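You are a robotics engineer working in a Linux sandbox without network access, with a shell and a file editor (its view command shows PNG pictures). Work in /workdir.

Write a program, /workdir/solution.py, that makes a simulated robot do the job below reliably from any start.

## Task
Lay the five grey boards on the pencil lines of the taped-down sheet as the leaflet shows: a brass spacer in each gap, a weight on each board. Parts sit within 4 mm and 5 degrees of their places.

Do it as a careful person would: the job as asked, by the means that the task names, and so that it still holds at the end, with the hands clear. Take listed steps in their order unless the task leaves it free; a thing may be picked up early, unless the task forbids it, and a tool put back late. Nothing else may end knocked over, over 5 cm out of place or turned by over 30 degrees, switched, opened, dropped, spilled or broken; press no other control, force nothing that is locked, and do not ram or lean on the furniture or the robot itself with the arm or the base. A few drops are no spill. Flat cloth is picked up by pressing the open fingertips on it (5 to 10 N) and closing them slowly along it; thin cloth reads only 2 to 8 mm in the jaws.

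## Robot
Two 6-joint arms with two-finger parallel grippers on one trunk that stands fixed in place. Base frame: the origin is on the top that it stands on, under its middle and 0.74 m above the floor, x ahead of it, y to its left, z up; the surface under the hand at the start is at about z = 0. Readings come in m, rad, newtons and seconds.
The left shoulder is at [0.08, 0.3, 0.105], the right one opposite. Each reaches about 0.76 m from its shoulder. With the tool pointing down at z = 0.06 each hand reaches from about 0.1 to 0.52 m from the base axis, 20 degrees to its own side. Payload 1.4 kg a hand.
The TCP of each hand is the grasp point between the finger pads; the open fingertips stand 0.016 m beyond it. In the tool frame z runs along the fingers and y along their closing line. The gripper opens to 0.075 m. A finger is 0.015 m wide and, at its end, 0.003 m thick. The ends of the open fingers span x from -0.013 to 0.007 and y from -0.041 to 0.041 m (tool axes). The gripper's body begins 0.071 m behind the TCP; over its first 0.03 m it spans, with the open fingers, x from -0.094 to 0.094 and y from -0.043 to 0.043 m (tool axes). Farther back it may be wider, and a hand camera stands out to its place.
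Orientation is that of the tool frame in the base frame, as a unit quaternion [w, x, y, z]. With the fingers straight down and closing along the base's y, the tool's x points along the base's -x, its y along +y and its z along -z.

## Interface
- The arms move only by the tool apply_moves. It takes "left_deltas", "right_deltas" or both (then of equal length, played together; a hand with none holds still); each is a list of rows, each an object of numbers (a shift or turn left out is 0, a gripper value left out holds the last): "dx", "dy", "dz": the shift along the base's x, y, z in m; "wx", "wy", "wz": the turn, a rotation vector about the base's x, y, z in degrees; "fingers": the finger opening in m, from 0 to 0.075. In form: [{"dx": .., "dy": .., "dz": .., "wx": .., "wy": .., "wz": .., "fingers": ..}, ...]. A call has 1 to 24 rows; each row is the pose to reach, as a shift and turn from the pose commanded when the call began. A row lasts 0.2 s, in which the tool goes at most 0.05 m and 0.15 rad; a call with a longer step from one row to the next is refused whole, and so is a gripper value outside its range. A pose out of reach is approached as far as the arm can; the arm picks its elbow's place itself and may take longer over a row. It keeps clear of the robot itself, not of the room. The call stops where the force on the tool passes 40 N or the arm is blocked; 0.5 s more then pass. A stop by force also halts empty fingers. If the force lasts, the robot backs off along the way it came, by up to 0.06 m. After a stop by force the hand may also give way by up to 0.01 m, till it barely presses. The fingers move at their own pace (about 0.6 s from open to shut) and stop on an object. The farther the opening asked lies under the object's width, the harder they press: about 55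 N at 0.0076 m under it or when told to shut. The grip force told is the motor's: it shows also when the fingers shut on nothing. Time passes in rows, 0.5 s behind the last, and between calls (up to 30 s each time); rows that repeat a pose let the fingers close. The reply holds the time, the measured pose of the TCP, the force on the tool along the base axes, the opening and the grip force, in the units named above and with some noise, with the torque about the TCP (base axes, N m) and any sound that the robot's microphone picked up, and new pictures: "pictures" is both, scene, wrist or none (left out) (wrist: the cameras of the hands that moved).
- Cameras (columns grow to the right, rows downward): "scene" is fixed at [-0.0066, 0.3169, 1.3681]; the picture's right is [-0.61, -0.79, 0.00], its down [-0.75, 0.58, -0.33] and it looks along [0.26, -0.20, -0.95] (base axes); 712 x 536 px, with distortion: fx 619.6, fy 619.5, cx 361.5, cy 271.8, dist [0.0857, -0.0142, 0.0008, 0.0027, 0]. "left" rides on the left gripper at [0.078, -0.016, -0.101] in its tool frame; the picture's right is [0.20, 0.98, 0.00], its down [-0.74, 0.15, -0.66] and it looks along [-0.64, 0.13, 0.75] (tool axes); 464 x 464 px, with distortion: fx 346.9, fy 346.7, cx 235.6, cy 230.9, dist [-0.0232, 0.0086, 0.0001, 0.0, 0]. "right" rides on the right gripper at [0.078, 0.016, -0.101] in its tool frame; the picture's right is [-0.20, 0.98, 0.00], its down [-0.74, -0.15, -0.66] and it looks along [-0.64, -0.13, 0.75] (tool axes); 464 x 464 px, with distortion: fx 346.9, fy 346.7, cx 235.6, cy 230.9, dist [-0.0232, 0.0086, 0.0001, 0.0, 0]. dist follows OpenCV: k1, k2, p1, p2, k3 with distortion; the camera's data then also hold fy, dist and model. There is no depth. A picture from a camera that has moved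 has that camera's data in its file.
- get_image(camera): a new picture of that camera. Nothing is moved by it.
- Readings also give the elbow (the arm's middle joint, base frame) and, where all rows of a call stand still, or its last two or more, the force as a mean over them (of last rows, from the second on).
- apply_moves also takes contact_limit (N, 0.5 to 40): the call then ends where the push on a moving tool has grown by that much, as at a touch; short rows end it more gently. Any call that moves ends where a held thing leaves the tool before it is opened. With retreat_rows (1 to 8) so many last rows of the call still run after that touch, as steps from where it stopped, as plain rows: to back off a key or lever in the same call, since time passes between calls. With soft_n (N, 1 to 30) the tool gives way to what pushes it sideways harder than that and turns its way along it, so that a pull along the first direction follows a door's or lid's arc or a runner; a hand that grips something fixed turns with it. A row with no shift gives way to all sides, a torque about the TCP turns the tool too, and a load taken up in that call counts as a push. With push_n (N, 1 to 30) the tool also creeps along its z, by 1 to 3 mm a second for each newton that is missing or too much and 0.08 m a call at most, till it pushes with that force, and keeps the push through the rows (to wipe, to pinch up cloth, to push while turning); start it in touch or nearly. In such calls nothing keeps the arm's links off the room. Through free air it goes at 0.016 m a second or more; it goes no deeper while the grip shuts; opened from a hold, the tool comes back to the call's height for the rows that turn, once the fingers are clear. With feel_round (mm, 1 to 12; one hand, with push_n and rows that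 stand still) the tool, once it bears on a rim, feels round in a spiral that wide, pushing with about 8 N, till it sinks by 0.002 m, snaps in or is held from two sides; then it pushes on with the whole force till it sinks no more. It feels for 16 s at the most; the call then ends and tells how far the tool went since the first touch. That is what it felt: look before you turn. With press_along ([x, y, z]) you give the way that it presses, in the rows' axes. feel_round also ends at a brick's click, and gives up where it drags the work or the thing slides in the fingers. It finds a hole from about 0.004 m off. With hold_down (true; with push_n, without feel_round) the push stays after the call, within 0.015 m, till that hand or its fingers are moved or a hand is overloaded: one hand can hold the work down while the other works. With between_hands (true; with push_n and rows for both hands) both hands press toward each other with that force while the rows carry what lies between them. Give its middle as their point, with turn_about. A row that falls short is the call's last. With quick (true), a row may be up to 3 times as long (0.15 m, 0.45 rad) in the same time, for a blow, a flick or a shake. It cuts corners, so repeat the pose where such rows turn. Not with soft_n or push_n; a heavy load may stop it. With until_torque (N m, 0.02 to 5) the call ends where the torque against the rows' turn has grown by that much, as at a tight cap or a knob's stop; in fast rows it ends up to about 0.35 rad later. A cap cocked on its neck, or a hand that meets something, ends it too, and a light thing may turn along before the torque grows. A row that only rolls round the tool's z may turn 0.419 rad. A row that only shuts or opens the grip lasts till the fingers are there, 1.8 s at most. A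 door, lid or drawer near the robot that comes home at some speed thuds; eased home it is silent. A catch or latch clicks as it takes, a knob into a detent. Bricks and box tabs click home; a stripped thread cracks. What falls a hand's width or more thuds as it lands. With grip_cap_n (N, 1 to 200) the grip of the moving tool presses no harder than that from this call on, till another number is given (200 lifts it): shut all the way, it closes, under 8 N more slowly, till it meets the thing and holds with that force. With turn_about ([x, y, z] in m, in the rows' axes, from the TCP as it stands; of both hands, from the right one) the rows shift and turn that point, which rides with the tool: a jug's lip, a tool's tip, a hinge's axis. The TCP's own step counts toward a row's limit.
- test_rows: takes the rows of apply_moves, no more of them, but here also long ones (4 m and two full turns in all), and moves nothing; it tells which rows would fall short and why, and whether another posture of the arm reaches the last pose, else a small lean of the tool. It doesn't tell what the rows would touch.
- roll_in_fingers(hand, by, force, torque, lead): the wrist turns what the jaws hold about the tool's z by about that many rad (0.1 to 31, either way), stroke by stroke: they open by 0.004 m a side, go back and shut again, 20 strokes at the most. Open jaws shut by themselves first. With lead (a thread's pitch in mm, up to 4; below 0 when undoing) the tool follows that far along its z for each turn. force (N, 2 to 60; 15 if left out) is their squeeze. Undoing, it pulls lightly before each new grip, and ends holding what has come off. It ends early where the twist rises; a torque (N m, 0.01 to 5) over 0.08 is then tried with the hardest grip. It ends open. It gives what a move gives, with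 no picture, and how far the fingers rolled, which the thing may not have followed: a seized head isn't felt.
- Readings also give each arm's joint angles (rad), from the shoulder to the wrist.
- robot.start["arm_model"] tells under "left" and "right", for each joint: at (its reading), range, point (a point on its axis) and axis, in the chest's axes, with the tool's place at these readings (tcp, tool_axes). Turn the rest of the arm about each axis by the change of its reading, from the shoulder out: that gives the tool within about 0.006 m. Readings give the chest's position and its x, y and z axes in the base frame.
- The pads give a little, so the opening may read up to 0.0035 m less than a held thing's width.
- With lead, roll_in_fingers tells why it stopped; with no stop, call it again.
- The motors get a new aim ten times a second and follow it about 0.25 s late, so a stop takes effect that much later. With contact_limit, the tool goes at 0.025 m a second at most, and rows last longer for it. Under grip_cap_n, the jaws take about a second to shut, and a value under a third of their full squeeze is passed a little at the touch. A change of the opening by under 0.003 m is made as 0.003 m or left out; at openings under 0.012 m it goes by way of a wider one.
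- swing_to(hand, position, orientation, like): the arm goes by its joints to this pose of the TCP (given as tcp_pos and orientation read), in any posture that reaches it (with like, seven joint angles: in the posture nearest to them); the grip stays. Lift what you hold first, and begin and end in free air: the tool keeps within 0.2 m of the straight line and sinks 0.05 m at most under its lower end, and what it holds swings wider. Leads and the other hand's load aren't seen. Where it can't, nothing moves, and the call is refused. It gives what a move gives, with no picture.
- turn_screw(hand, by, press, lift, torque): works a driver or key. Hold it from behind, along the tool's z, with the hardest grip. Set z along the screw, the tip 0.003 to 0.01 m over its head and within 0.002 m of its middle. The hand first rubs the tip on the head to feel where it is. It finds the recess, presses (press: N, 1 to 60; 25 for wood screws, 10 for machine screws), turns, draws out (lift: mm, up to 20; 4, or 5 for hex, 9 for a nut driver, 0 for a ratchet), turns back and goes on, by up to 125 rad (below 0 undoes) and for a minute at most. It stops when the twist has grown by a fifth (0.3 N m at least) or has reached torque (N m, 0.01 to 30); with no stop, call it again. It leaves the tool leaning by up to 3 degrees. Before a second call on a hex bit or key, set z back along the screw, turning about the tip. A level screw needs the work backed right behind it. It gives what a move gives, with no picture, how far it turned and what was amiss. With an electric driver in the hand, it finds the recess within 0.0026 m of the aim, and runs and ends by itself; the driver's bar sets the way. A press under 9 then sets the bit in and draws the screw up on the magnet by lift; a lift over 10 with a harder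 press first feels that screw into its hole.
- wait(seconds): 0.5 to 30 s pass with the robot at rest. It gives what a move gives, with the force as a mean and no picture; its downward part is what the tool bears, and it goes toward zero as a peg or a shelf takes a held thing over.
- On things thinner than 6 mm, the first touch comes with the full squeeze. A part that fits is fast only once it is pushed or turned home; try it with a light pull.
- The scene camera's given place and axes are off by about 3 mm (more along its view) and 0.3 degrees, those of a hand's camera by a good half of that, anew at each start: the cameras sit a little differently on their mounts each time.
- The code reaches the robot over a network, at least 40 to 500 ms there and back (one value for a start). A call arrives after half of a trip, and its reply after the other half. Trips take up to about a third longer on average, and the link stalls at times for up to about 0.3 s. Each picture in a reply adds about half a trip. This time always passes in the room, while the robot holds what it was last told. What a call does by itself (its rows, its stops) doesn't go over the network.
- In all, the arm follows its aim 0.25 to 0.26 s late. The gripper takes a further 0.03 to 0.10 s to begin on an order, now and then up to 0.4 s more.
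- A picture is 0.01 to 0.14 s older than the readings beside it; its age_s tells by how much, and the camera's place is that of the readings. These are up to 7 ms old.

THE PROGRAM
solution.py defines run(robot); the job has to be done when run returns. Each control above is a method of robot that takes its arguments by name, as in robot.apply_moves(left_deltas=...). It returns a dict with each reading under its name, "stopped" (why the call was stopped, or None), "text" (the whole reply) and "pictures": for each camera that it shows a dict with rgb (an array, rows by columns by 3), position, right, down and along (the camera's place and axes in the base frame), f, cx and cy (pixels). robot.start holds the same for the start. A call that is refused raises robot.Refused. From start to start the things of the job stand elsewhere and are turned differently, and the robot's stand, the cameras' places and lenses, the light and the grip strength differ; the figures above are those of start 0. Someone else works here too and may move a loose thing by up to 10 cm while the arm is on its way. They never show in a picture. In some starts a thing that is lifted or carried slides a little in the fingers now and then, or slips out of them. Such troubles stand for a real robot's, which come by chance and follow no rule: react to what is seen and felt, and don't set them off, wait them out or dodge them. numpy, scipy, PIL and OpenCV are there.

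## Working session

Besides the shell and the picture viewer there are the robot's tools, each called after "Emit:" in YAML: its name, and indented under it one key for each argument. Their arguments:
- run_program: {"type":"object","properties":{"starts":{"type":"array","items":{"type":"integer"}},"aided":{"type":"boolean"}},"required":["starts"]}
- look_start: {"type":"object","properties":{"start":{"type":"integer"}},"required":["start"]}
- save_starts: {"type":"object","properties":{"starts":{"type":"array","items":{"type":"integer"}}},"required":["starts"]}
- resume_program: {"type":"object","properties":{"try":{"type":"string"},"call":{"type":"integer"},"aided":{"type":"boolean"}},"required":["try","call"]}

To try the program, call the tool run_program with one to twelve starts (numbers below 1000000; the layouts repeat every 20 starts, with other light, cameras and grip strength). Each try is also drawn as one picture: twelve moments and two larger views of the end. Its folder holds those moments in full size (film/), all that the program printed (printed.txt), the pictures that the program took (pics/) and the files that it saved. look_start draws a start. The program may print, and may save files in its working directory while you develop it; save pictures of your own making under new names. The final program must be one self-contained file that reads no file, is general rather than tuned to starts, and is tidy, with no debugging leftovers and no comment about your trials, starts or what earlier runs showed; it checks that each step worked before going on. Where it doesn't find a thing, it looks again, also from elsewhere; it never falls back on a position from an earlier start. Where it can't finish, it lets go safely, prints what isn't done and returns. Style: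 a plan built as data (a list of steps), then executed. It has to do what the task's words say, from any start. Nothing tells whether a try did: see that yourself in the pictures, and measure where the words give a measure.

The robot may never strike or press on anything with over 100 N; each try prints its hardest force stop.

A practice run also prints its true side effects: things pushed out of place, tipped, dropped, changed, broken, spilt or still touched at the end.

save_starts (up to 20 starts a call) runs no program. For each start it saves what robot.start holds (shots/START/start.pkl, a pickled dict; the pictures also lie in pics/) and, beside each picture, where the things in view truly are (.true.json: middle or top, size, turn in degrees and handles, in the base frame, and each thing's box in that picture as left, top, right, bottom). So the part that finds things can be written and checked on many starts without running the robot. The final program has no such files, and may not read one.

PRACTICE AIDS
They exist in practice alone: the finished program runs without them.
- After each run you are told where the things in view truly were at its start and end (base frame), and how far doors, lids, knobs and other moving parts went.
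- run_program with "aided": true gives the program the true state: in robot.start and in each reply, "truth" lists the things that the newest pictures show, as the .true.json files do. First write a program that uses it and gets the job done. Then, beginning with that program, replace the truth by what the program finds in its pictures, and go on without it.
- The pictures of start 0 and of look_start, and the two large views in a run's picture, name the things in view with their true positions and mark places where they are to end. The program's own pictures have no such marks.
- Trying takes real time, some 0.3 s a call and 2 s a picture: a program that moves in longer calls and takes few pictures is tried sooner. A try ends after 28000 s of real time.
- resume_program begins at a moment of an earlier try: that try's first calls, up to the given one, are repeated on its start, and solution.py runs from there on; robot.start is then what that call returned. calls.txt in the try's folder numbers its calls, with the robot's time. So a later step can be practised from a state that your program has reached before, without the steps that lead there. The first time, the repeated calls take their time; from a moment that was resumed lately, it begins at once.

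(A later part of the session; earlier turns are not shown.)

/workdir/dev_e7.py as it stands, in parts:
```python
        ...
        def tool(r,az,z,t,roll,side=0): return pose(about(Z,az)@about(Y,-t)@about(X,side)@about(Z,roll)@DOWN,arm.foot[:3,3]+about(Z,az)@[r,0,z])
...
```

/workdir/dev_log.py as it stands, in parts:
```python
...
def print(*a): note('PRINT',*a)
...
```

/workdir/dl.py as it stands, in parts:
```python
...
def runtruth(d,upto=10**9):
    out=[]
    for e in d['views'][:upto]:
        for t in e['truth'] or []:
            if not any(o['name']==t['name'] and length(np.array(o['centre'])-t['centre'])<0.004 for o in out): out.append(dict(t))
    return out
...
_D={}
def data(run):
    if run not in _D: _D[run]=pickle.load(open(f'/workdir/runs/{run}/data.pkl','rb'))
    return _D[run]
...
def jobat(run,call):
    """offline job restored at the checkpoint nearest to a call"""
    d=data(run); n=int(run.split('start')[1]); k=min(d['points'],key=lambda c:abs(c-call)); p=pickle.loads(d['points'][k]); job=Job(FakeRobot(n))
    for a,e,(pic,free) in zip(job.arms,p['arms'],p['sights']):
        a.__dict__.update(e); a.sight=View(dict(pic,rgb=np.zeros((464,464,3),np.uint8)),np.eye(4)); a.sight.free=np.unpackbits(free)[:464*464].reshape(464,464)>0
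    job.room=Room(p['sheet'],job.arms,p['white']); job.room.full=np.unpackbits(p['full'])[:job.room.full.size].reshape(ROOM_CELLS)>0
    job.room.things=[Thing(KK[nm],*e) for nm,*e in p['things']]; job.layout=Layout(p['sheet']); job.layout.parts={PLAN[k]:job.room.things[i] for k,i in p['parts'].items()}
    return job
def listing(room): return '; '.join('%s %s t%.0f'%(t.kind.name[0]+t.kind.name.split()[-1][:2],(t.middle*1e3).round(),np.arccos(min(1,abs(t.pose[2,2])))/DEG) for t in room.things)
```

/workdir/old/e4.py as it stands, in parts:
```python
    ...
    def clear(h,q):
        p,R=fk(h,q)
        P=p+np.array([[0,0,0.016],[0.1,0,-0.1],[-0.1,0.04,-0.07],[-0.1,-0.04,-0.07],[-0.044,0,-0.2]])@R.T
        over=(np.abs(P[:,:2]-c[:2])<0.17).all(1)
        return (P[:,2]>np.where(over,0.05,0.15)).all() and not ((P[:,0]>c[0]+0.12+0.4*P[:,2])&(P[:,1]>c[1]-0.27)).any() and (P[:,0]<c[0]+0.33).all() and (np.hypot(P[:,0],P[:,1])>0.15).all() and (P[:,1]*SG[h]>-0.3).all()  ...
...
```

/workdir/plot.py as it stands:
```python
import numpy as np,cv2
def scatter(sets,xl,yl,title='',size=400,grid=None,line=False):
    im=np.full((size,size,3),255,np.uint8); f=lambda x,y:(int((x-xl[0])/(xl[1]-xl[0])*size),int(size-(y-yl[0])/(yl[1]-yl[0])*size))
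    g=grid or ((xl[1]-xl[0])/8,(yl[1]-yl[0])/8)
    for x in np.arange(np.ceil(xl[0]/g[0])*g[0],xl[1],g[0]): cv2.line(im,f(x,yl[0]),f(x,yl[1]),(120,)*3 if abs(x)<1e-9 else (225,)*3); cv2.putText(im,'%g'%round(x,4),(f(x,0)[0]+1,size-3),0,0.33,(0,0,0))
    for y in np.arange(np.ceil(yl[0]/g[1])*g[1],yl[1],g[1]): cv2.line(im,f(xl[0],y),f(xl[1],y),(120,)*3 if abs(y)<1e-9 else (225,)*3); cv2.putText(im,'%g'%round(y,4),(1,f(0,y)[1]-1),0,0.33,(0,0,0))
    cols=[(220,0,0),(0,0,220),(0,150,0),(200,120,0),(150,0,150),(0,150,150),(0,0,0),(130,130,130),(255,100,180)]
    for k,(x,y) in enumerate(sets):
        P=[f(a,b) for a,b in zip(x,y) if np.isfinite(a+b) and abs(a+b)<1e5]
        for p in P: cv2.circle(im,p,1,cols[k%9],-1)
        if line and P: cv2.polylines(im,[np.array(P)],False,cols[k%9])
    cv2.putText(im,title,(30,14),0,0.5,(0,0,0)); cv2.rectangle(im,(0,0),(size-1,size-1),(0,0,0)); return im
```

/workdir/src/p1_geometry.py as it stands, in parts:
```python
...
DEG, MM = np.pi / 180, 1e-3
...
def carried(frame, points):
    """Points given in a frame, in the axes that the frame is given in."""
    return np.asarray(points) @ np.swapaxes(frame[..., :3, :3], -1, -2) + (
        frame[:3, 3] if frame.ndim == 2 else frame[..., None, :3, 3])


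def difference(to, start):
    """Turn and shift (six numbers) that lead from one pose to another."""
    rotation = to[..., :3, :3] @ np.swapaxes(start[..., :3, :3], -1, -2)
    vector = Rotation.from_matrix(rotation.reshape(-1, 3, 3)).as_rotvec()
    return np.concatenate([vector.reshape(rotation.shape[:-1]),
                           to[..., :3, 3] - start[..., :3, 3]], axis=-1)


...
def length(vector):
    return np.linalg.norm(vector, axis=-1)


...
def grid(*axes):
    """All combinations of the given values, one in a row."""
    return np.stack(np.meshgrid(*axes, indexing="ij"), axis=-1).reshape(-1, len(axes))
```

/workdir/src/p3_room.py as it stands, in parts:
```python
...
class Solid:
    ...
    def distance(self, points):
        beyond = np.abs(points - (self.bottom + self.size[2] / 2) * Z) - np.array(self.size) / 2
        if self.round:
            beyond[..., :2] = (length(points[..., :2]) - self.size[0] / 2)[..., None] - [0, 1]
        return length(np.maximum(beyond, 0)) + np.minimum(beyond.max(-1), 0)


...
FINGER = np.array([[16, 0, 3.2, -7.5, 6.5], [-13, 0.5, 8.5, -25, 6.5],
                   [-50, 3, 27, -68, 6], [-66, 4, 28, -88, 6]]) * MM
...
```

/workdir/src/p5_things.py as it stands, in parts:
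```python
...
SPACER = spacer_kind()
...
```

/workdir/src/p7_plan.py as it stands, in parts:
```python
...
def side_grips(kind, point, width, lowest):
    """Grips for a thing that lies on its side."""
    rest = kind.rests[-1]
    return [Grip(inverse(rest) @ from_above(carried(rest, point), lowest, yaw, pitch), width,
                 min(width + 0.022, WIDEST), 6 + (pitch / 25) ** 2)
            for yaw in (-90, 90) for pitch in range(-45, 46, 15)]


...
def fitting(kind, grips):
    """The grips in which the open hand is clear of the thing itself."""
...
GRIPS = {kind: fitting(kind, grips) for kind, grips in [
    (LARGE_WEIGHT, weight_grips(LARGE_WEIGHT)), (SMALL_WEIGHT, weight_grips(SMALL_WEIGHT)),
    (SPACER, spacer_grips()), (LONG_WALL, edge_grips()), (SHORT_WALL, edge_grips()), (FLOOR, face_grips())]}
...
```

View /workdir/v/a.png

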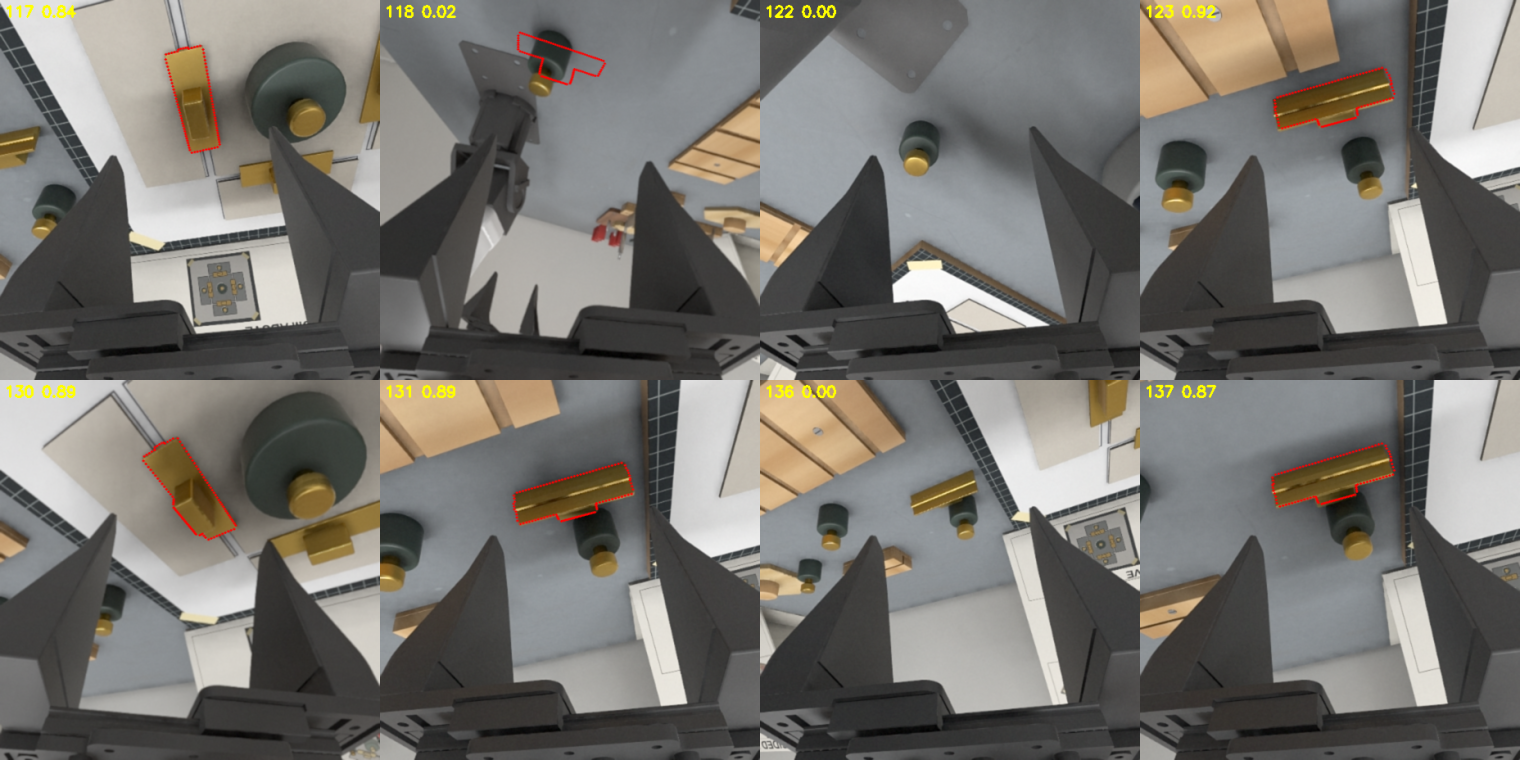

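```bash
cd /workdir && cat > t47.py <<'E'
from dl import *
run='019_start108'; d=data(run)
for c in (406,433,456):
    job=jobat(run,c); print(c,listing(job.room))
for i in (122,123,129,131,136,137,143,145,159,171):
    e=d['views'][i]; print(i,e['call'],[(t['name'][:7],t['centre'],t['yaw'],t['tilt']) for t in e['truth'] if length(np.array(t['centre'][:2])-[.49,-.135])<0.09 and ('spacer' in t['name'] or 'weight' in t['name'])])
for e in d['ease']:
    if 406<e[-1]<600 and e[1]=='pick':
        print(e[-1],e[3],e[4],'aim',(e[5][:3,3]*1e3).round(),'z',e[5][:3,2].round(2),'x',e[5][:3,0].round(2),'off',(difference(e[6],e[5])[3:]*1e3).round(1),'q',np.degrees(e[7]).round())
E
python t47.py; cat src/p2_arm.py
```

```text
406 swe [ 399. -261.   13.] t0; swe [ 467. -381.   13.] t0; swe [ 444. -138.   14.] t1; lwe [374.  60.  27.] t0; ssp [ 379. -149.   10.] t80; ssp [375.   3.  19.] t4; ssp [375. 121.  19.] t1; ssp [443.  60.  18.] t0; swa [472.  62.  13.] t0; lwa [373. 150.  13.] t0; swa [277.  60.  13.] t0; lwa [374. -26.  13.] t1; fbo [375.  62.  13.] t1; swe [ 114. -174.   13.] t1
433 swe [ 397. -261.   14.] t1; swe [ 467. -381.   13.] t0; swe [ 442. -138.   13.] t1; lwe [374.  60.  27.] t0; ssp [374.   3.  19.] t2; ssp [375. 121.  19.] t1; ssp [443.  60.  18.] t0; swa [472.  62.  13.] t0; lwa [373. 150.  13.] t0; swa [277.  60.  13.] t0; lwa [374. -26.  13.] t1; fbo [375.  62.  13.] t1; swe [ 114. -174.   13.] t1; ssp [ 403. -146.   11.] t80
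456 swe [ 397. -260.   13.] t1; swe [ 467. -381.   13.] t0; lwe [374.  60.  27.] t0; ssp [374.   3.  19.] t2; ssp [375. 121.  19.] t1; ssp [443.  60.  18.] t0; swa [472.  62.  13.] t0; lwa [373. 150.  13.] t0; swa [277.  60.  13.] t0; lwa [374. -26.  13.] t1; fbo [375.  62.  13.] t1; swe [ 114. -174.   13.] t1; swe [ 458. -138.   12.] t0; ssp [ 425. -143.   11.] t73
122 406 [('small i', [0.444, -0.139, 0.022], 179.0, 0)]
123 408 [('small i', [0.444, -0.139, 0.022], 179.0, 0)]
129 431 [('brass s', [0.41, -0.147, 0.009], 179.0, 105), ('small i', [0.444, -0.139, 0.022], 179.0, 0)]
131 436 [('brass s', [0.41, -0.147, 0.009], 179.0, 105), ('small i', [0.444, -0.139, 0.022], 179.0, 0)]
136 456 [('brass s', [0.431, -0.144, 0.009], -180.0, 105), ('small i', [0.459, -0.139, 0.022], 177.0, 0)]
137 458 [('brass s', [0.431, -0.144, 0.009], -180.0, 105), ('small i', [0.459, -0.139, 0.022], 177.0, 0)]
143 480 [('brass s', [0.433, -0.146, 0.009], -174.0, 105), ('small i', [0.46, -0.139, 0.022], 176.0, 0)]
145 485 [('brass s', [0.433, -0.146, 0.009], -174.0, 105), ('small i', [0.46, -0.139, 0.022], 176.0, 0)]
159 533 [('brass s', [0.462, -0.139, 0.009], -170.0, 105), ('small i', [0.489, -0.132, 0.022], -179.0, 0)]
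171 573 [('brass s', [0.482, -0.135, 0.009], -166.0, 105), ('small i', [0.509, -0.127, 0.022], -175.0, 0)]
412 1.8 8 aim [ 375. -149.   31.] z [ 0.55 -0.02 -0.84] x [-0.84  0.01 -0.55] off [0.8 0.2 4.3] q [ 29.   4. 125.  21. 105.  27.]
413 1.8 8 aim [ 375. -149.   31.] z [ 0.55 -0.02 -0.84] x [-0.84  0.01 -0.55] off [1.5 0.6 3.2] q [ 29.   4. 125.  21. 105.  27.]
414 1.8 8 aim [ 375. -149.   31.] z [ 0.55 -0.02 -0.84] x [-0.84  0.01 -0.55] off [2.7 1.  3.3] q [ 29.   4. 125.  21. 105.  27.]
415 1.8 8 aim [ 375. -149.   31.] z [ 0.55 -0.02 -0.84] x [-0.84  0.01 -0.55] off [1.4 2.  2.8] q [ 29.   4. 125.  21. 105.  27.]
416 1.3 4 aim [ 383. -149.   19.] z [ 0.55 -0.02 -0.84] x [-0.84  0.01 -0.55] off [ 8.1  4.3 13.2] q [ 29.   7. 125.  19. 105.  26.]
440 1.8 8 aim [ 399. -145.   32.] z [ 0.54  0.   -0.84] x [-0.84  0.01 -0.54] off [-5.   0.  -6.4] q [ 27.   9. 120.  22. 103.  25.]
441 1.8 8 aim [ 399. -145.   32.] z [ 0.54  0.   -0.84] x [-0.84  0.01 -0.54] off [-3.8 -1.6 -5.2] q [ 27.   9. 120.  22. 103.  25.]
442 1.8 8 aim [ 399. -145.   32.] z [ 0.54  0.   -0.84] x [-0.84  0.01 -0.54] off [-1.8 -1.5 -3. ] q [ 27.   9. 120.  22. 103.  25.]
443 1.8 8 aim [ 399. -145.   32.] z [ 0.54  0.   -0.84] x [-0.84  0.01 -0.54] off [ 0.1  0.  -0.9] q [ 27.   9. 120.  22. 103.  25.]
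444 1.3 4 aim [ 407. -145.   20.] z [ 0.54  0.   -0.84] x [-0.84  0.01 -0.54] off [0.2 1.3 5. ] q [ 27.  11. 120.  19. 103.  25.]
462 1.8 8 aim [ 423. -143.   32.] z [ 0.45  0.01 -0.89] x [-0.89 -0.01 -0.45] off [1.1 0.5 6.6] q [ 25.  17. 108.  31.  99.  23.]
463 1.8 8 aim [ 423. -143.   32.] z [ 0.45  0.01 -0.89] x [-0.89 -0.01 -0.45] off [1.6 1.5 6.1] q [ 25.  17. 108.  31.  99.  23.]
464 1.8 8 aim [ 423. -143.   32.] z [ 0.45  0.01 -0.89] x [-0.89 -0.01 -0.45] off [2.  1.  5.8] q [ 25.  17. 108.  31.  99.  23.]
465 1.8 8 aim [ 423. -143.   32.] z [ 0.45  0.01 -0.89] x [-0.89 -0.01 -0.45] off [2.  0.8 5.7] q [ 25.  17. 108.  31.  99.  23.]
489 1.8 8 aim [ 425. -147.   32.] z [ 0.45  0.07 -0.89] x [-0.88 -0.11 -0.46] off [-0.4  1.1  3. ] q [ 23.  16. 110.  28.  95.  15.]
490 1.8 8 aim [ 425. -147.   32.] z [ 0.45  0.07 -0.89] x [-0.88 -0.11 -0.46] off [0.2 0.8 2.7] q [ 23.  16. 110.  28.  95.  15.]
491 1.8 8 aim [ 425. -147.   32.] z [ 0.45  0.07 -0.89] x [-0.88 -0.11 -0.46] off [0.8 0.7 2.9] q [ 23.  16. 110.  28.  95.  15.]
492 1.8 8 aim [ 425. -147.   32.] z [ 0.45  0.07 -0.89] x [-0.88 -0.11 -0.46] off [1.2 0.6 2.8] q [ 23.  16. 110.  28.  95.  15.]
493 1.3 4 aim [ 432. -146.   20.] z [ 0.45  0.07 -0.89] x [-0.88 -0.11 -0.46] off [ 7.2  3.3 14.9] q [ 23.  18. 110.  25.  95.  15.]
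517 1.8 8 aim [ 437. -143.   28.] z [ 0.72  0.13 -0.68] x [-0.67 -0.12 -0.73] off [ -3.8  -0.9 -11.7] q [ 25.   8. 130.  -5. 100.  11.]
518 1.8 8 aim [ 437. -143.   28.] z [ 0.72  0.13 -0.68] x [-0.67 -0.12 -0.73] off [ -3.1  -0.2 -11.7] q [ 25.   8. 130.  -5. 100.  11.]
519 1.8 8 aim [ 437. -143.   28.] z [ 0.72  0.13 -0.68] x [-0.67 -0.12 -0.73] off [ -2.5  -2.7 -11.6] q [ 25.   8. 130.  -5. 100.  11.]
520 1.8 8 aim [ 437. -143.   28.] z [ 0.72  0.13 -0.68] x [-0.67 -0.12 -0.73] off [ -3.   -2.5 -11.7] q [ 25.   8. 130.  -5. 100.  11.]
537 1.8 8 aim [ 457. -140.   31.] z [ 0.39  0.1  -0.91] x [-0.9  -0.18 -0.41] off [-2.  -0.1  5.5] q [21. 25. 97. 35. 92. 10.]
538 1.8 8 aim [ 457. -140.   31.] z [ 0.39  0.1  -0.91] x [-0.9  -0.18 -0.41] off [-1.6 -0.8  5.6] q [21. 25. 97. 35. 92. 10.]
539 1.8 8 aim [ 457. -140.   31.] z [ 0.39  0.1  -0.91] x [-0.9  -0.18 -0.41] off [ 0.6 -0.3  5.6] q [21. 25. 97. 35. 92. 10.]
540 1.8 8 aim [ 457. -140.   31.] z [ 0.39  0.1  -0.91] x [-0.9  -0.18 -0.41] off [1.2 0.4 5.8] q [21. 25. 97. 35. 92. 10.]
557 1.8 8 aim [ 451. -140.   28.] z [ 0.67  0.17 -0.72] x [-0.7  -0.17 -0.7 ] off [ -4.   -0.9 -12.2] q [ 23.  12. 123.   1.  95.   8.]
558 1.8 8 aim [ 451. -140.   28.] z [ 0.67  0.17 -0.72] x [-0.7  -0.17 -0.7 ] off [ -2.8   0.1 -11.7] q [ 23.  12. 123.   1.  95.   8.]
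559 1.8 8 aim [ 451. -140.   28.] z [ 0.67  0.17 -0.72] x [-0.7  -0.17 -0.7 ] off [ -2.5  -0.4 -12.1] q [ 23.  12. 123.   1.  95.   8.]
560 1.8 8 aim [ 451. -140.   28.] z [ 0.67  0.17 -0.72] x [-0.7  -0.17 -0.7 ] off [ -2.7   0.4 -12.2] q [ 23.  12. 123.   1.  95.   8.]
577 1.8 8 aim [ 475. -137.   31.] z [ 0.42  0.12 -0.9 ] x [-0.87 -0.22 -0.44] off [2.1 2.1 5.1] q [21. 27. 94. 33. 91.  7.]
578 1.8 8 aim [ 475. -137.   31.] z [ 0.42  0.12 -0.9 ] x [-0.87 -0.22 -0.44] off [2.3 2.2 5.1] q [21. 27. 94. 33. 91.  7.]
579 1.8 8 aim [ 475. -137.   31.] z [ 0.42  0.12 -0.9 ] x [-0.87 -0.22 -0.44] off [2.7 2.5 5.3] q [21. 27. 94. 33. 91.  7.]
580 1.8 8 aim [ 475. -137.   31.] z [ 0.42  0.12 -0.9 ] x [-0.87 -0.22 -0.44] off [3.  2.  5.2] q [21. 27. 94. 33. 91.  7.]
# ---------------------------------------------------------------- the arms

JOINT_LOW = np.array([-2.583, -1.536, 0.3, -1.536, 0.035, -2.059])
JOINT_HIGH = np.array([3.019, 2.059, 3.054, 1.536, 3.107, 2.059])
SHOULDER = np.array([0.02, 0, 0.105])
UPPER_ARM, FOREARM, WRIST_LINK = 0.264, np.array([0.245, 0, 0.06]), 0.074
WRIST_TO_TCP = np.array([0.044, 0, 0.1663])
LINK_MASSES = (1.4, 1.0, 0.45, 0.4, 0.7)
WIDEST = 0.075
HOME = np.array([0, 25, 75, 80, 90, 0]) * DEG  # here the readings tell the true place of the tool

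# Ways in which the true arm differs from its readings: usual value and spread.
ARM_ERRORS = {
    "offset": (np.zeros(6), np.array([1, 0.5, 0.5, 2.5, 2, 3.5]) * DEG),
    "flex": (np.array([0, 0.045, 0.11, 0.2, 0.13, 0]) * DEG,
             np.array([0.001, 0.03, 0.04, 0.1, 0.1, 0.1]) * DEG),
    "play": (np.array([0, 0.18, 0, 0.03, 0.1, 0.04]) * DEG,
             np.array([0.001, 0.1, 0.05, 0.06, 0.06, 0.05]) * DEG),
    "lag": (np.array([-0.07, 0, -0.01, -0.02, 0, -0.035]) * DEG, np.full(6, 0.03 * DEG)),
    "stand": (np.array([-0.1 * DEG, -0.7 * DEG, 0, 0, 0, 0]),
              np.array([0.3 * DEG, 0.45 * DEG, 0.01 * DEG, 7 * MM, 7 * MM, 3 * MM])),
    "mount": (np.zeros(6), np.array([0.18 * DEG] * 3 + [1.5 * MM, 1.5 * MM, 2.2 * MM])),
}
USUAL_ERRORS, ERROR_SPREAD = (np.array(column) for column in zip(*ARM_ERRORS.values()))
SIGHTING_NOISE = np.array([0.12 * DEG] * 3 + [0.45 * MM] * 3)
# How far (rad) a joint's aim leads before the joint breaks loose, and its N m per rad.
STICTION = np.array([3, 7, 6, 4.5, 5, 7]) * 1e-3
STIFFNESS = np.array([80, 80, 80, 40, 10, 10])


def forward(side, joints):
    """Tool pose, joint places and joint axes of an arm, reckoned from its foot."""
    swing = about(Z, -side * joints[..., 0])
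    pitches = np.cumsum(joints[..., 1:4] - [0, np.pi / 2, np.pi / 2], axis=-1)
    upper, fore, link = (swing @ about(Y, pitches[..., i]) for i in range(3))
    shoulder = swing @ SHOULDER
    elbow = shoulder + UPPER_ARM * upper[..., 2]
    knuckle = elbow + fore @ FOREARM
    wrist = knuckle - WRIST_LINK * link[..., 2]
    hand = (link @ about(X, side * (joints[..., 4] - np.pi / 2))
            @ about(Z, side * joints[..., 5]) @ DOWN)
    places = np.stack([shoulder, shoulder, elbow, knuckle, wrist, wrist], axis=-2)
    axes = np.stack([-side * swing[..., 2], swing[..., 1], swing[..., 1], swing[..., 1],
                     side * link[..., 0], -side * hand[..., 2]], axis=-2)
    return pose(hand, wrist + hand @ WRIST_TO_TCP), places, axes


def backward(side, tool):
    """Joint angles for tool poses, and how much stretch of the arm they leave."""
    wrist = tool[..., :3, 3] - tool[..., :3, :3] @ WRIST_TO_TCP - SHOULDER[2] * Z
    bearing = np.arctan2(wrist[..., 1], wrist[..., 0])
    hand = about(Z, -bearing) @ tool[..., :3, :3] @ DOWN
    pitch = np.arctan2(hand[..., 0, 2], hand[..., 2, 2])
    out = length(wrist[..., :2]) - SHOULDER[0] + WRIST_LINK * np.sin(pitch)
    up = wrist[..., 2] + WRIST_LINK * np.cos(pitch)
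    span, a, b = np.hypot(out, up), UPPER_ARM, length(FOREARM)
    shoulder = np.arctan2(out, up) - np.arccos(
        np.clip((a * a + span * span - b * b) / (2 * a * span), -1, 1))
    elbow = np.arctan2(FOREARM[2], FOREARM[0]) + np.arccos(
        np.clip((span * span - a * a - b * b) / (2 * a * b), -1, 1))
    joints = np.stack([-side * bearing, shoulder, elbow, pitch + np.pi - shoulder - elbow,
                       np.pi / 2 - side * np.arcsin(np.clip(hand[..., 1, 2], -1, 1)),
                       side * np.arctan2(hand[..., 1, 0], hand[..., 1, 1])], axis=-1)
    return joints, a + b - span


def bent(side, joints, bend):
    """The joints after a change, of 0.15 rad at most, that moves the tool as `bend` would."""
    target, change = bend @ forward(side, joints)[0], 0
    for _ in range(3):
        tool, places, axes = forward(side, joints + change)
        slopes = np.concatenate([axes, np.cross(axes, tool[..., None, :3, 3] - places)], axis=-1)
        normal = slopes @ np.swapaxes(slopes, -1, -2) + 1e-4 * np.eye(6)
        change += np.linalg.solve(normal, slopes @ difference(target, tool)[..., None])[..., 0]
        change *= 0.15 / np.maximum(np.abs(change).max(-1, keepdims=True), 0.15)
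    return joints + change


def gravity_torques(side, joints, load):
    tool, places, axes = forward(side, joints)
    middles = [(places[..., i, :] + places[..., i + 1, :]) / 2 for i in (1, 2, 3)]
    middles += [places[..., 4, :], places[..., 5, :] + tool[..., :3, :3] @ [0.012, 0, 0.07],
                tool[..., :3, 3]]
    torques = np.zeros(joints.shape)
    for last, (mass, middle) in enumerate(zip(LINK_MASSES + (load,), middles), start=2):
        moment = np.cross(middle[..., None, :] - places, -9.81 * mass * Z)
        torques[..., :last] += (moment * axes).sum(-1)[..., :last]
    return torques


def camera_pose(picture):
    axes = np.array([picture["right"], picture["down"], picture["along"]]).T
    return pose(Rotation.from_matrix(axes).as_matrix(), picture["position"])


class Arm:
    """One arm. It takes and gives true poses, and makes up for the friction in its joints."""

    def __init__(self, robot, name):
        self.robot, self.name = robot, name
        self.side = 1 if name == "left" else -1
        self.foot = shift(0.06, 0.3 * self.side, 0)
        self.errors, self.sightings = USUAL_ERRORS.copy(), []
        self.doubt = np.diag(ERROR_SPREAD.ravel() ** 2)
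        self.trim = np.zeros(6)
        self.holding = self.held = None  # a thing, and its pose in the tool frame
        self.white = self.sight = None  # the paper's colour, and the camera's field, in its pictures
        self.read(robot.start)
        self.nominal_mount = (inverse(self.foot @ forward(self.side, self.joints)[0])
                              @ camera_pose(robot.start["pictures"][name]))

    def read(self, reply, aim=None):
        w, x, y, z = reply[self.name + "_orientation"]
        tool = pose(Rotation.from_quat([x, y, z, w]).as_matrix(), reply[self.name + "_tcp_pos"])
        self.aim, self.width = aim, reply[self.name + "_width"]
        self.note(tool)

    def note(self, reading):
        """Take in the tool's pose as the motors tell it."""
        self.joints = backward(self.side, inverse(self.foot) @ reading)[0]
        self.aim = self.joints if self.aim is None else self.aim
        self.tool = self.tool_at(self.joints, self.aim - self.joints)
        if self.holding:
            self.holding.pose = self.tool @ self.held

    @property
    def load(self):
        return self.holding.kind.mass if self.holding else 0.0

    # From readings to true poses and back.

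    def true_joints(self, joints, push, errors):
        """Where the joints truly stand at some readings; `push` is how far their aims lead."""
        offset, flex, play, lag, stand = errors[:5]

        def slackened(joints, load):
            torques = gravity_torques(self.side, joints, load)
            return joints + offset + flex * torques + play * np.tanh(torques / 0.05)

        lean = pose(turn(stand[:3]))
        back = forward(self.side, HOME)[0] - lean @ forward(self.side, slackened(HOME, 0))[0]
        return bent(self.side, slackened(joints, self.load) + lag * np.tanh(push / 1e-3),
                    shift(back[:3, 3]) @ lean)

    def stand(self, errors):
        return shift(errors[4, 3:]) @ self.foot

    def tool_at(self, joints, push=0.0, errors=None):
        errors = self.errors if errors is None else errors
        return self.stand(errors) @ forward(self.side, self.true_joints(joints, push, errors))[0]

    def mount(self, errors=None):
        """The camera's pose in the tool frame."""
        return nudged(self.nominal_mount, (self.errors if errors is None else errors)[5])

    def solve(self, tool):
        """Joint readings for true tool poses, and how far (rad) each keeps from a limit."""
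        def leeway(joints):
            return np.minimum(joints - JOINT_LOW, JOINT_HIGH - joints).min(-1)

        true, stretch = backward(self.side, inverse(self.stand(self.errors)) @ tool)
        joints = true - self.errors[0]
        near = (stretch > 0) & (leeway(joints) > -0.2)
        for _ in range(4 * near.any()):
            joints[near] += true[near] - self.true_joints(joints[near], 0.0, self.errors)
        return joints, np.minimum(leeway(joints), 8 * stretch)

    def camera_at(self, joints, push, errors):
        return self.tool_at(joints, push, errors) @ self.mount(errors)

    def calibrate(self, camera):
        """Take in that the camera is now seen to have this true pose."""
        self.sightings.append((self.joints, self.aim - self.joints, camera))
        joints, pushes, cameras = (np.array(column) for column in zip(*self.sightings))
        ahead = shift(0, 0, 0.15)

        def misfit(scaled):
            errors = USUAL_ERRORS + scaled.reshape(-1, 6) * ERROR_SPREAD
            reckoned = self.camera_at(joints, pushes, errors)
            return (difference(reckoned @ ahead, cameras @ ahead) / SIGHTING_NOISE).ravel()

        scaled = ((self.errors - USUAL_ERRORS) / ERROR_SPREAD).ravel()
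        ones = np.eye(scaled.size)
        for _ in range(3):
            now = misfit(scaled)
            slopes = np.array([misfit(scaled + 1e-3 * one) - now for one in ones]).T / 1e-3
            weights = 1 / (1 + (now / 3) ** 2) if len(joints) > 5 else np.ones(now.size)
            certainty = slopes.T * weights @ slopes + ones
            scaled = scaled - np.linalg.solve(certainty, slopes.T * weights @ now + scaled)
        self.errors = USUAL_ERRORS + scaled.reshape(-1, 6) * ERROR_SPREAD
        self.doubt = np.linalg.inv(certainty) * np.outer(ERROR_SPREAD, ERROR_SPREAD)
        self.tool = self.tool_at(self.joints, self.aim - self.joints)

    # Moving.

    def send(self, aims, fingers=None, step=0.04, **options):
        """Command the joints through these aims, in rows that are short enough."""
        rows, last = [], self.aim
        for aim in aims:
            for count in itertools.count(1):
                part = np.linspace(last, aim, count + 1)
                tools = forward(self.side, part)[0]
                steps = difference(tools[1:], tools[:-1])
                if length(steps[:, 3:]).max() < step and length(steps[:, :3]).max() < 0.14:
                    break
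            rows += list(part[1:])
            last = aim
        for first in range(0, len(rows), 24):
            part = np.array(rows[first:first + 24])
            steps = difference(forward(self.side, part)[0], forward(self.side, self.aim)[0])
            names = ("wx", "wy", "wz", "dx", "dy", "dz")
            deltas = [dict(zip(names, (row / ([DEG] * 3 + [1] * 3)).tolist())) for row in steps]
            if fingers is not None:
                deltas = [dict(row, fingers=float(fingers)) for row in deltas]
            try:
                reply = self.robot.apply_moves(**{self.name + "_deltas": deltas}, **options)
            except self.robot.Refused as refusal:
                raise Trouble(f"a move of the {self.name} arm was refused ({refusal})") from None
            stopped = reply["stopped"] or ("out of reach" in reply["text"] and "out of reach")
            self.read(reply, None if stopped else part[-1])
            if stopped:
                raise Trouble(f"the {self.name} arm stopped short ({stopped})")

    def sag(self, joints):
        """How far the joints' aims have to lead to bear the load."""
        torques = gravity_torques(self.side, joints, 0) - gravity_torques(self.side, joints, self.load)
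        return torques / STIFFNESS + self.trim

    def follow(self, path, **options):
        """Pass through joint readings; each joint's aim leads by its friction."""
        path = np.array(path)
        leads = STICTION / 2 * np.tanh(np.diff(path, axis=0, prepend=[self.joints]) / 2e-3)
        self.send(path + leads + self.sag(path), **options)

    def postures(self, tools):
        joints, room = self.solve(np.asarray(tools))
        if room.min() < 0.005:
            raise Trouble(f"the {self.name} arm cannot reach there")
        return joints

    def glide(self, tool, step=0.012, **options):
        """Move the tool in a straight line."""
        self.follow(self.postures(line(self.tool, tool, step)), **options)

    def ease(self, tools, shake=1.8, rest=8, **options):
        """Move through poses while a fading shake keeps the joints from sticking."""
        path = self.postures([*tools, *[tools[-1]] * rest])
        rows = np.arange(len(path))
        sizes = np.interp(rows, [len(path) - rest - 2, len(path) - 2, len(path) - 1], [shake, 0.5, 0])
        shakes = np.outer(sizes * (-1) ** rows, STICTION * [1, 1, 1, -1, 1, 1])
        self.send(path + shakes + self.sag(path), **options)

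    def settle(self, tool, within=1.5 * MM, **options):
        """Come to rest at a pose in free air, and learn what the aims need for that."""
        for _ in range(4):
            self.ease(line(self.tool, tool, 0.008), **options)
            miss = length(difference(tool, self.tool)[3:])
            if miss < 0.012:
                self.trim = np.clip(self.trim + 0.6 * (self.postures(tool) - self.joints), -0.03, 0.03)
            if miss < within:
                break
        if miss > within + 3 * MM:
            raise Trouble(f"the {self.name} hand is held up by something")

    def grip(self, fingers, **options):
        self.send([self.aim] * 2, fingers=fingers, **options)

    def relax(self):
        """Stop pressing on whatever the tool touches."""
        self.send([self.joints + self.trim])
```

```bash
cd /workdir && cat > t48.py <<'E'
from dl import *
def dense(width):
    pts=[]
    for z in np.arange(16,-66,-1.0)*MM:
        inner,outer,back,front=(np.interp(-z,-FINGER[:,0],c) for c in FINGER.T[1:])
        f=width/2+np.array([inner,outer]); pts.append(grid(np.arange(front,back,-0.001),np.r_[-f,f],[z]))
    return np.vstack(pts)
for kind,G in GRIPS.items():
    bad=[]
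    for g in G:
        a=min(s.distance(carried(g.tool,dense(w))).min() for s in kind.solids for w in (g.opening,))
        b=min(s.distance(carried(g.tool,dense(g.width+0.003))).min() for s in kind.solids)
        if min(a,b+.0005)<0.001: bad.append('w%.0f z%s %.1f/%.1f'%(g.width*1e3,g.tool[:3,2].round(2),a*1e3,b*1e3))
    print(kind.name,len(G),len(bad),bad[:14])
T=[]
for r in sorted(glob.glob('runs/019_*')):
    d=data(r[5:]); t=np.array([e[10] for e in d['ease']]); print(r[-3:],np.abs(t).max(0).round(3)*1e3,np.percentile(np.abs(t),90,axis=0).round(3)*1e3); _D.clear() if False else None
    import dl; dl._D.clear()
E
python t48.py; python ev.py 019_start117 | cut -c1-420 | head -40
```

```text
large weight 26 0 []
small weight 26 0 []
spacer 74 26 ['w20 z[ 0.18 -0.66 -0.73] 6.1/-1.9', 'w20 z[ 0.19 -0.72 -0.67] 7.5/-1.9', 'w20 z[ 0.2  -0.76 -0.62] 8.7/-1.9', 'w20 z[ 0.34 -0.59 -0.73] 6.1/-1.7', 'w20 z[ 0.37 -0.64 -0.67] 7.5/-1.8', 'w20 z[ 0.39 -0.68 -0.62] 8.7/-1.7', 'w20 z[ 0.48 -0.48 -0.73] 7.7/-1.0', 'w20 z[ 0.53 -0.53 -0.67] 8.5/-1.1', 'w20 z[ 0.56 -0.56 -0.62] 9.2/-1.1', 'w20 z[ 0.59 -0.34 -0.73] 10.9/0.4', 'w20 z[ 0.64 -0.37 -0.67] 11.3/0.4', 'w20 z[ 0.68 -0.39 -0.62] 11.7/0.3', 'w20 z[ 0.59  0.34 -0.73] 10.9/0.4', 'w20 z[ 0.64  0.37 -0.67] 11.3/0.4']
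long wall 40 0 []
short wall 40 0 []
floor board 275 220 ['w2 z[-0.76 -0.64  0.12] 16.8/-0.5', 'w2 z[-0.76 -0.64  0.07] 17.7/0.4', 'w2 z[-0.76 -0.64 -0.07] 17.7/0.4', 'w2 z[-0.76 -0.64 -0.12] 16.8/-0.5', 'w2 z[-0.64 -0.76  0.12] 16.8/-0.5', 'w2 z[-0.64 -0.76  0.07] 17.7/0.4', 'w2 z[-0.64 -0.76 -0.07] 17.7/0.4', 'w2 z[-0.64 -0.76 -0.12] 16.8/-0.5', 'w2 z[-0.5  -0.86  0.12] 16.8/-0.5', 'w2 z[-0.5  -0.86  0.07] 17.7/0.4', 'w2 z[-0.5  -0.86 -0.07] 17.7/0.4', 'w2 z[-0.5  -0.86 -0.12] 16.8/-0.5', 'w2 z[-0.34 -0.93  0.12] 16.8/-0.5', 'w2 z[-0.34 -0.94  0.07] 17.7/0.4']
102 [2. 3. 4. 4. 2. 3.] [1. 3. 4. 3. 1. 3.]
104 [ 4.  6.  9. 13.  6.  5.] [ 3.  4.  5. 10.  3.  3.]
105 [ 7.  6. 16. 28.  7. 11.] [ 3.  5. 10. 13.  4.  6.]
106 [ 5. 14. 27. 30.  4.  5.] [3. 3. 5. 7. 2. 3.]
107 [ 3.  8. 14. 29.  4.  4.] [2. 4. 5. 8. 3. 3.]
108 [ 4. 30. 21. 30.  7.  3.] [ 3. 30. 17. 22.  6.  2.]
 stock13
87 flboM: Rc9t20w2 l40(.93,1mm,0°) w2.1 put l42(.86,2mm,2°) => 0.56 [-0.8 2.1 0.0] [-0.3 0.1 1.8]
110 flboM: l44(.82,1mm,0°) pushL[010]t1 l46(.76,1mm,0°) => 0.65 [-1.4 -2.2 0.1] [-0.3 0.2 0.3]
131 flboM: l48(.65,0mm,0°) pushL[0-10]t2 l50(.75,1mm,0°) => 0.54 [-1.8 -1.2 0.1] [0.2 -0.1 -0.0]
150 flboM: l52(.72,0mm,0°) pushL[0-10]t2 l54(.74,1mm,0°) => 0.48 [-1.8 -0.8 0.0] [0.2 -0.2 -0.1]
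168 flboM: l56(.88,1mm,0°) pushL[-100]t1 l58(.90,1mm,1°) => 0.29 [-0.6 -1.0 -0.3] [-0.3 0.2 -0.4]
184 laweM: Rc3t38w18 l60(.90,1mm,1°) w17.0 p62(.55,2mm,2°) p63(.64,1mm,1°) put l64(.72,1mm,4°) => 0.28 [-0.1 -1.1 -0.3] [-0.4 -0.4 -3.6]
211 lowaR: Lc15t10w50 l66(.87,1mm,1°) w49.6 p68(.69,2mm,0°) p69(.65,1mm,0°) put l70(.75,1mm,1°) => 0.64 [-0.5 0.3 0.1] [0.7 -0.1 -0.0]
235 lowaL: Lc30t20w50 l72(.88,2mm,1°) w49.3 p74(.60,2mm,0°) p75(.56,0mm,0°) put l76(.78,2mm,0°) => 0.53 [2.0 -0.1 0.0] [0.4 0.1 0.1]
256 shwaF: Lc17t0w50 l78(.94,3mm,0°) w49.6 p80(.79,0mm,1°) p81(.82,1mm,1°) put l82(.79,1mm,0°) => 0.46 [0.2 0.6 0.1] [-0.0 -0.0 -0.1] stock13 stock13 !no short wall was found stock13 stock14 stock15 !no short wall was found stock15 stock15 stock14 !no short wall was found stock14 stock14 stock15 !no short wall was found stock15 l215(.77,2mm,2°) stock15 stock13 !no short wall was found stock13 l247(.74,1mm,0°)
651 lowaL: l249(.72,1mm,0°) pushL[100]t21 l251(.73,1mm,0°) => 0.46 [1.3 0.5 0.1] [0.2 0.3 -0.3] stock14 stock14 !no short wall was found stock14 l292(.80,1mm,1°) stock16
786 shwaN: Lc49t20w50 l308(.01,2mm,1°) !the short wall is not where it was thought to be stock15 stock15 NOWAY right [132.7 -13.3 104.4 79.0 111.2 64.7] [23.1 43.6 44.2 68.9 62.1 -40.2] NOWAY right [132.7 -13.3 104.4 79.0 111.2 64.7] [53.4 27.7 68.8 68.5 120.6 58.2] NOWAY right [132.7 -13.3 104.4 79.0 111.2 64.7] [4.2 -15.8 114.8 74.9 91.8 17.2] NOWAY right [132.7 -13.3 104.4 79.0 111.2 64.7] [25.8 50.4 32.8 80.6 72.Traceback (most recent call last):
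  File "/workdir/t48.py", line 17, in <module>
    d=data(r[5:]); t=np.array([e[10] for e in d['ease']]); print(r[-3:],np.abs(t).max(0).round(3)*1e3,np.percentile(np.abs(t),90,axis=0).round(3)*1e3); _D.clear() if False else None
                                              ~^^^^^^^^
TypeError: 'NoneType' object is not iterable
```

```bash
cd /workdir && cat > t48.py <<'E'
from dl import *
def dense(width):
    pts=[]
    for z in np.arange(16,-66,-1.0)*MM:
        inner,outer,back,front=(np.interp(-z,-FINGER[:,0],c) for c in FINGER.T[1:])
        f=width/2+np.array([inner,outer]); pts.append(grid(np.arange(front,back,-0.001),np.r_[-f,f],[z]))
    return np.vstack(pts)
G=side_grips(SPACER, 0.0175 * Z, 0.026, 0.002)
for g in G:
    t=SPACER.rests[-1]@g.tool
    print('z',t[:3,2].round(2),'x',t[:3,0].round(2),'%.1f'%(1e3*min(s.distance(carried(g.tool,dense(g.opening))).min() for s in SPACER.solids)),len(fitting(SPACER,[g])))
print(SPACER.rests[-1][:3,2])
for kind,G in GRIPS.items():
    print(kind.name,sum(min(s.distance(carried(g.tool,dense(g.opening))).min() for s in kind.solids)<0.002 for g in G))
run='019_start117'; d=data(run)
for c in (87,256): print(listing(jobat(run,c).room))
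T=runtruth(d,90)
print([(t['name'][:10],t['centre'],t['yaw']) for t in T if 'wall' in t['name'] or 'rack' in t['name']])
print([i for i,e in enumerate(d['views'][:130]) if any('short' in t['name'] and abs(t['centre'][1]-.54)<.02 for t in e['truth'] or [])])
print([(i,e['name'][0],e['call']) for i,e in enumerate(d['views'][:110]) if e['tag']=='look_round' or e['name']=='scene'])
E
python t48.py; cat t46.py
```

```text
z [-0.    0.71 -0.71] x [-0.    0.71  0.71] 7.7 1
z [-0.    0.5  -0.87] x [-0.    0.87  0.5 ] 6.5 1
z [-0.    0.26 -0.97] x [-0.    0.97  0.26] 6.7 1
z [ 0. -0. -1.] x [-0.  1.  0.] 3.4 1
z [ 0.   -0.26 -0.97] x [-0.    0.97 -0.26] -0.2 0
z [ 0.   -0.5  -0.87] x [-0.    0.87 -0.5 ] -1.1 1
z [ 0.   -0.71 -0.71] x [-0.    0.71 -0.71] -1.1 1
z [-0.   -0.71 -0.71] x [-0.   -0.71  0.71] -1.1 0
z [-0.   -0.5  -0.87] x [-0.   -0.87  0.5 ] -0.9 0
z [-0.   -0.26 -0.97] x [-0.   -0.97  0.26] -1.1 0
z [ 0. -0. -1.] x [-0. -1. -0.] -1.1 0
z [ 0.    0.26 -0.97] x [-0.   -0.97 -0.26] -1.0 0
z [ 0.    0.5  -0.87] x [-0.   -0.87 -0.5 ] 2.2 1
z [ 0.    0.71 -0.71] x [-0.   -0.71 -0.71] 6.2 1
[ 0.   -0.97 -0.26]
large weight 0
small weight 0
spacer 2
long wall 0
short wall 0
floor board 0
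swe [ 43. 118.  13.] t0; swe [579. -58.  12.] t1; lwe [ 502. -232.   13.] t0; swe [303. -88.  13.] t0; ssp [  90. -110.    7.] t0; ssp [342. -25.   6.] t1; ssp [498. -34.   6.] t1; ssp [ 352. -160.    8.] t1; lwa [374. 448.  22.] t1; lwa [374. 538.  22.] t1; swa [223. 454.  22.] t0; fbo [ 418. -153.   61.] t90; fbo [234. 505.   8.] t4
swe [ 43. 118.  13.] t0; swe [579. -58.  12.] t1; lwe [278. 207.  27.] t1; swe [303. -88.  13.] t0; ssp [  90. -110.    7.] t0; ssp [342. -25.   6.] t1; ssp [498. -34.   6.] t1; ssp [ 352. -160.    8.] t1; lwa [280. 295.  13.] t0; lwa [279. 119.  13.] t1; swa [223. 454.  22.] t0; fbo [277. 207.  13.] t0; fbo [234. 505.   8.] t4
[('long wall ', [0.372, 0.54, 0.021], -88.0), ('long wall ', [0.372, 0.45, 0.021], -92.0), ('short wall', [0.222, 0.54, 0.021], -91.0), ('short wall', [0.22, 0.457, 0.021], -87.0), ('small wall', [0.21, -0.465, 0.029], -90.0), ('small wall', [0.246, -0.465, 0.029], -90.0), ('small wall', [0.282, -0.465, 0.029], -90.0), ('small wall', [0.354, -0.465, 0.029], -90.0), ('small wall', [0.39, -0.465, 0.029], -90.0), ('small wall', [0.318, -0.465, 0.029], -90.0), ('long wall ', [0.276, 0.121, 0.051], -90.0), ('long wall ', [0.274, 0.121, 0.028], -91.0), ('long wall ', [0.275, 0.122, 0.013], -90.0), ('long wall ', [0.275, 0.295, 0.051], -90.0), ('long wall ', [0.273, 0.296, 0.026], -90.0), ('long wall ', [0.277, 0.297, 0.013], -90.0), ('short wall', [0.374, 0.208, 0.048], 180.0), ('short wall', [0.371, 0.211, 0.024], 180.0), ('short wall', [0.372, 0.209, 0.013], 180.0)]
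[0, 1, 2, 3, 4, 5, 6, 7, 8, 9, 10, 11, 12, 13, 14, 15, 16, 17, 18, 19, 20, 21, 22, 23, 24, 25, 26, 27, 28, 29, 30, 31, 32, 33, 34, 35, 36, 37, 38, 39, 40, 41, 42, 43, 44, 45, 46, 47, 48, 49, 58, 59, 60, 61, 62, 63, 64, 65, 66, 67, 68, 69, 70, 71, 72, 73, 74, 75, 76, 77, 78, 79, 80, 81, 82, 83, 84, 85, 86, 87, 88, 89, 90, 91, 92, 93, 94, 95, 96, 97, 98, 99, 100, 101, 102, 103, 104, 105, 106, 107, 108, 109, 110, 111, 112, 113, 114, 115, 116, 117, 118, 119, 120, 121, 122, 123, 124, 125, 126, 127, 128, 129]
[(0, 's', 3), (21, 's', 50), (22, 'l', 52), (23, 'l', 54), (24, 'l', 56), (25, 'l', 58), (26, 'l', 60), (27, 'l', 62), (28, 'l', 64), (29, 'l', 66), (30, 'r', 69), (31, 'r', 71), (32, 'r', 73), (33, 'r', 75), (34, 'r', 77), (35, 'r', 79), (36, 'r', 81), (37, 'r', 83), (38, 'r', 85), (39, 'r', 87), (84, 's', 282), (85, 'l', 284), (86, 'l', 286), (87, 'l', 288), (88, 'r', 291), (89, 'r', 293), (90, 'r', 295), (91, 'r', 297), (92, 'r', 299), (93, 's', 302), (94, 'l', 304), (95, 'l', 306), (96, 'l', 308), (97, 'l', 310), (98, 'l', 312), (99, 'r', 315), (100, 'r', 317), (101, 'r', 319), (102, 'r', 321), (103, 'r', 323), (104, 'r', 325), (105, 'r', 327), (106, 'r', 329), (107, 'r', 331), (108, 'l', 335), (109, 'l', 337)]
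from dl import *
import dl
job=jobat('019_start102',141); room=job.room
d=data('019_start102'); E=d['views']; S=[i for i,e in enumerate(E) if e['name']=='scene']; print(S[:8]); at=carried(toworld(d['sheet'],102),[.492,-.059,0.])
_i=identify
def idf(room,family,spot,views):
    r=_i(room,family,spot,views); print('identify',(spot*1e3).round(),len(views),'%.2f'%r[0],r[1].kind.name,(r[1].middle*1e3).round(),[o.kind.name for o in room.things if overlap(r[1],o)]); return r
dl.identify=idf
spots=carried(room.sheet,grid(np.arange(TABLE_NEAR+.02,TABLE_FAR-.01,.03),np.arange(TABLE_LEFT-.04,-.75,-.03),[-SHEET_HEIGHT]))
for a,b in list(zip(S,S[1:]))[2:5]:
    room.things=[t for t in room.things if t.kind is not LARGE_WEIGHT]
    sc=mkview(E[a]); V=[mkview(e) for e in E[a+1:b] if e['tag']=='look_round']; P=at+grid(*[np.linspace(-0.018, 0.018, 7)] * 2, [0.02])
    print(a,b,len(V),'scene: shows',sc.shows(P).mean(),'iron',sc.shows(P,sc.stuff['iron']).mean(),'nontable',sc.shows(P,~sc.stuff['table']).mean()); detect(room,FAMILIES[0],V,spots)
```

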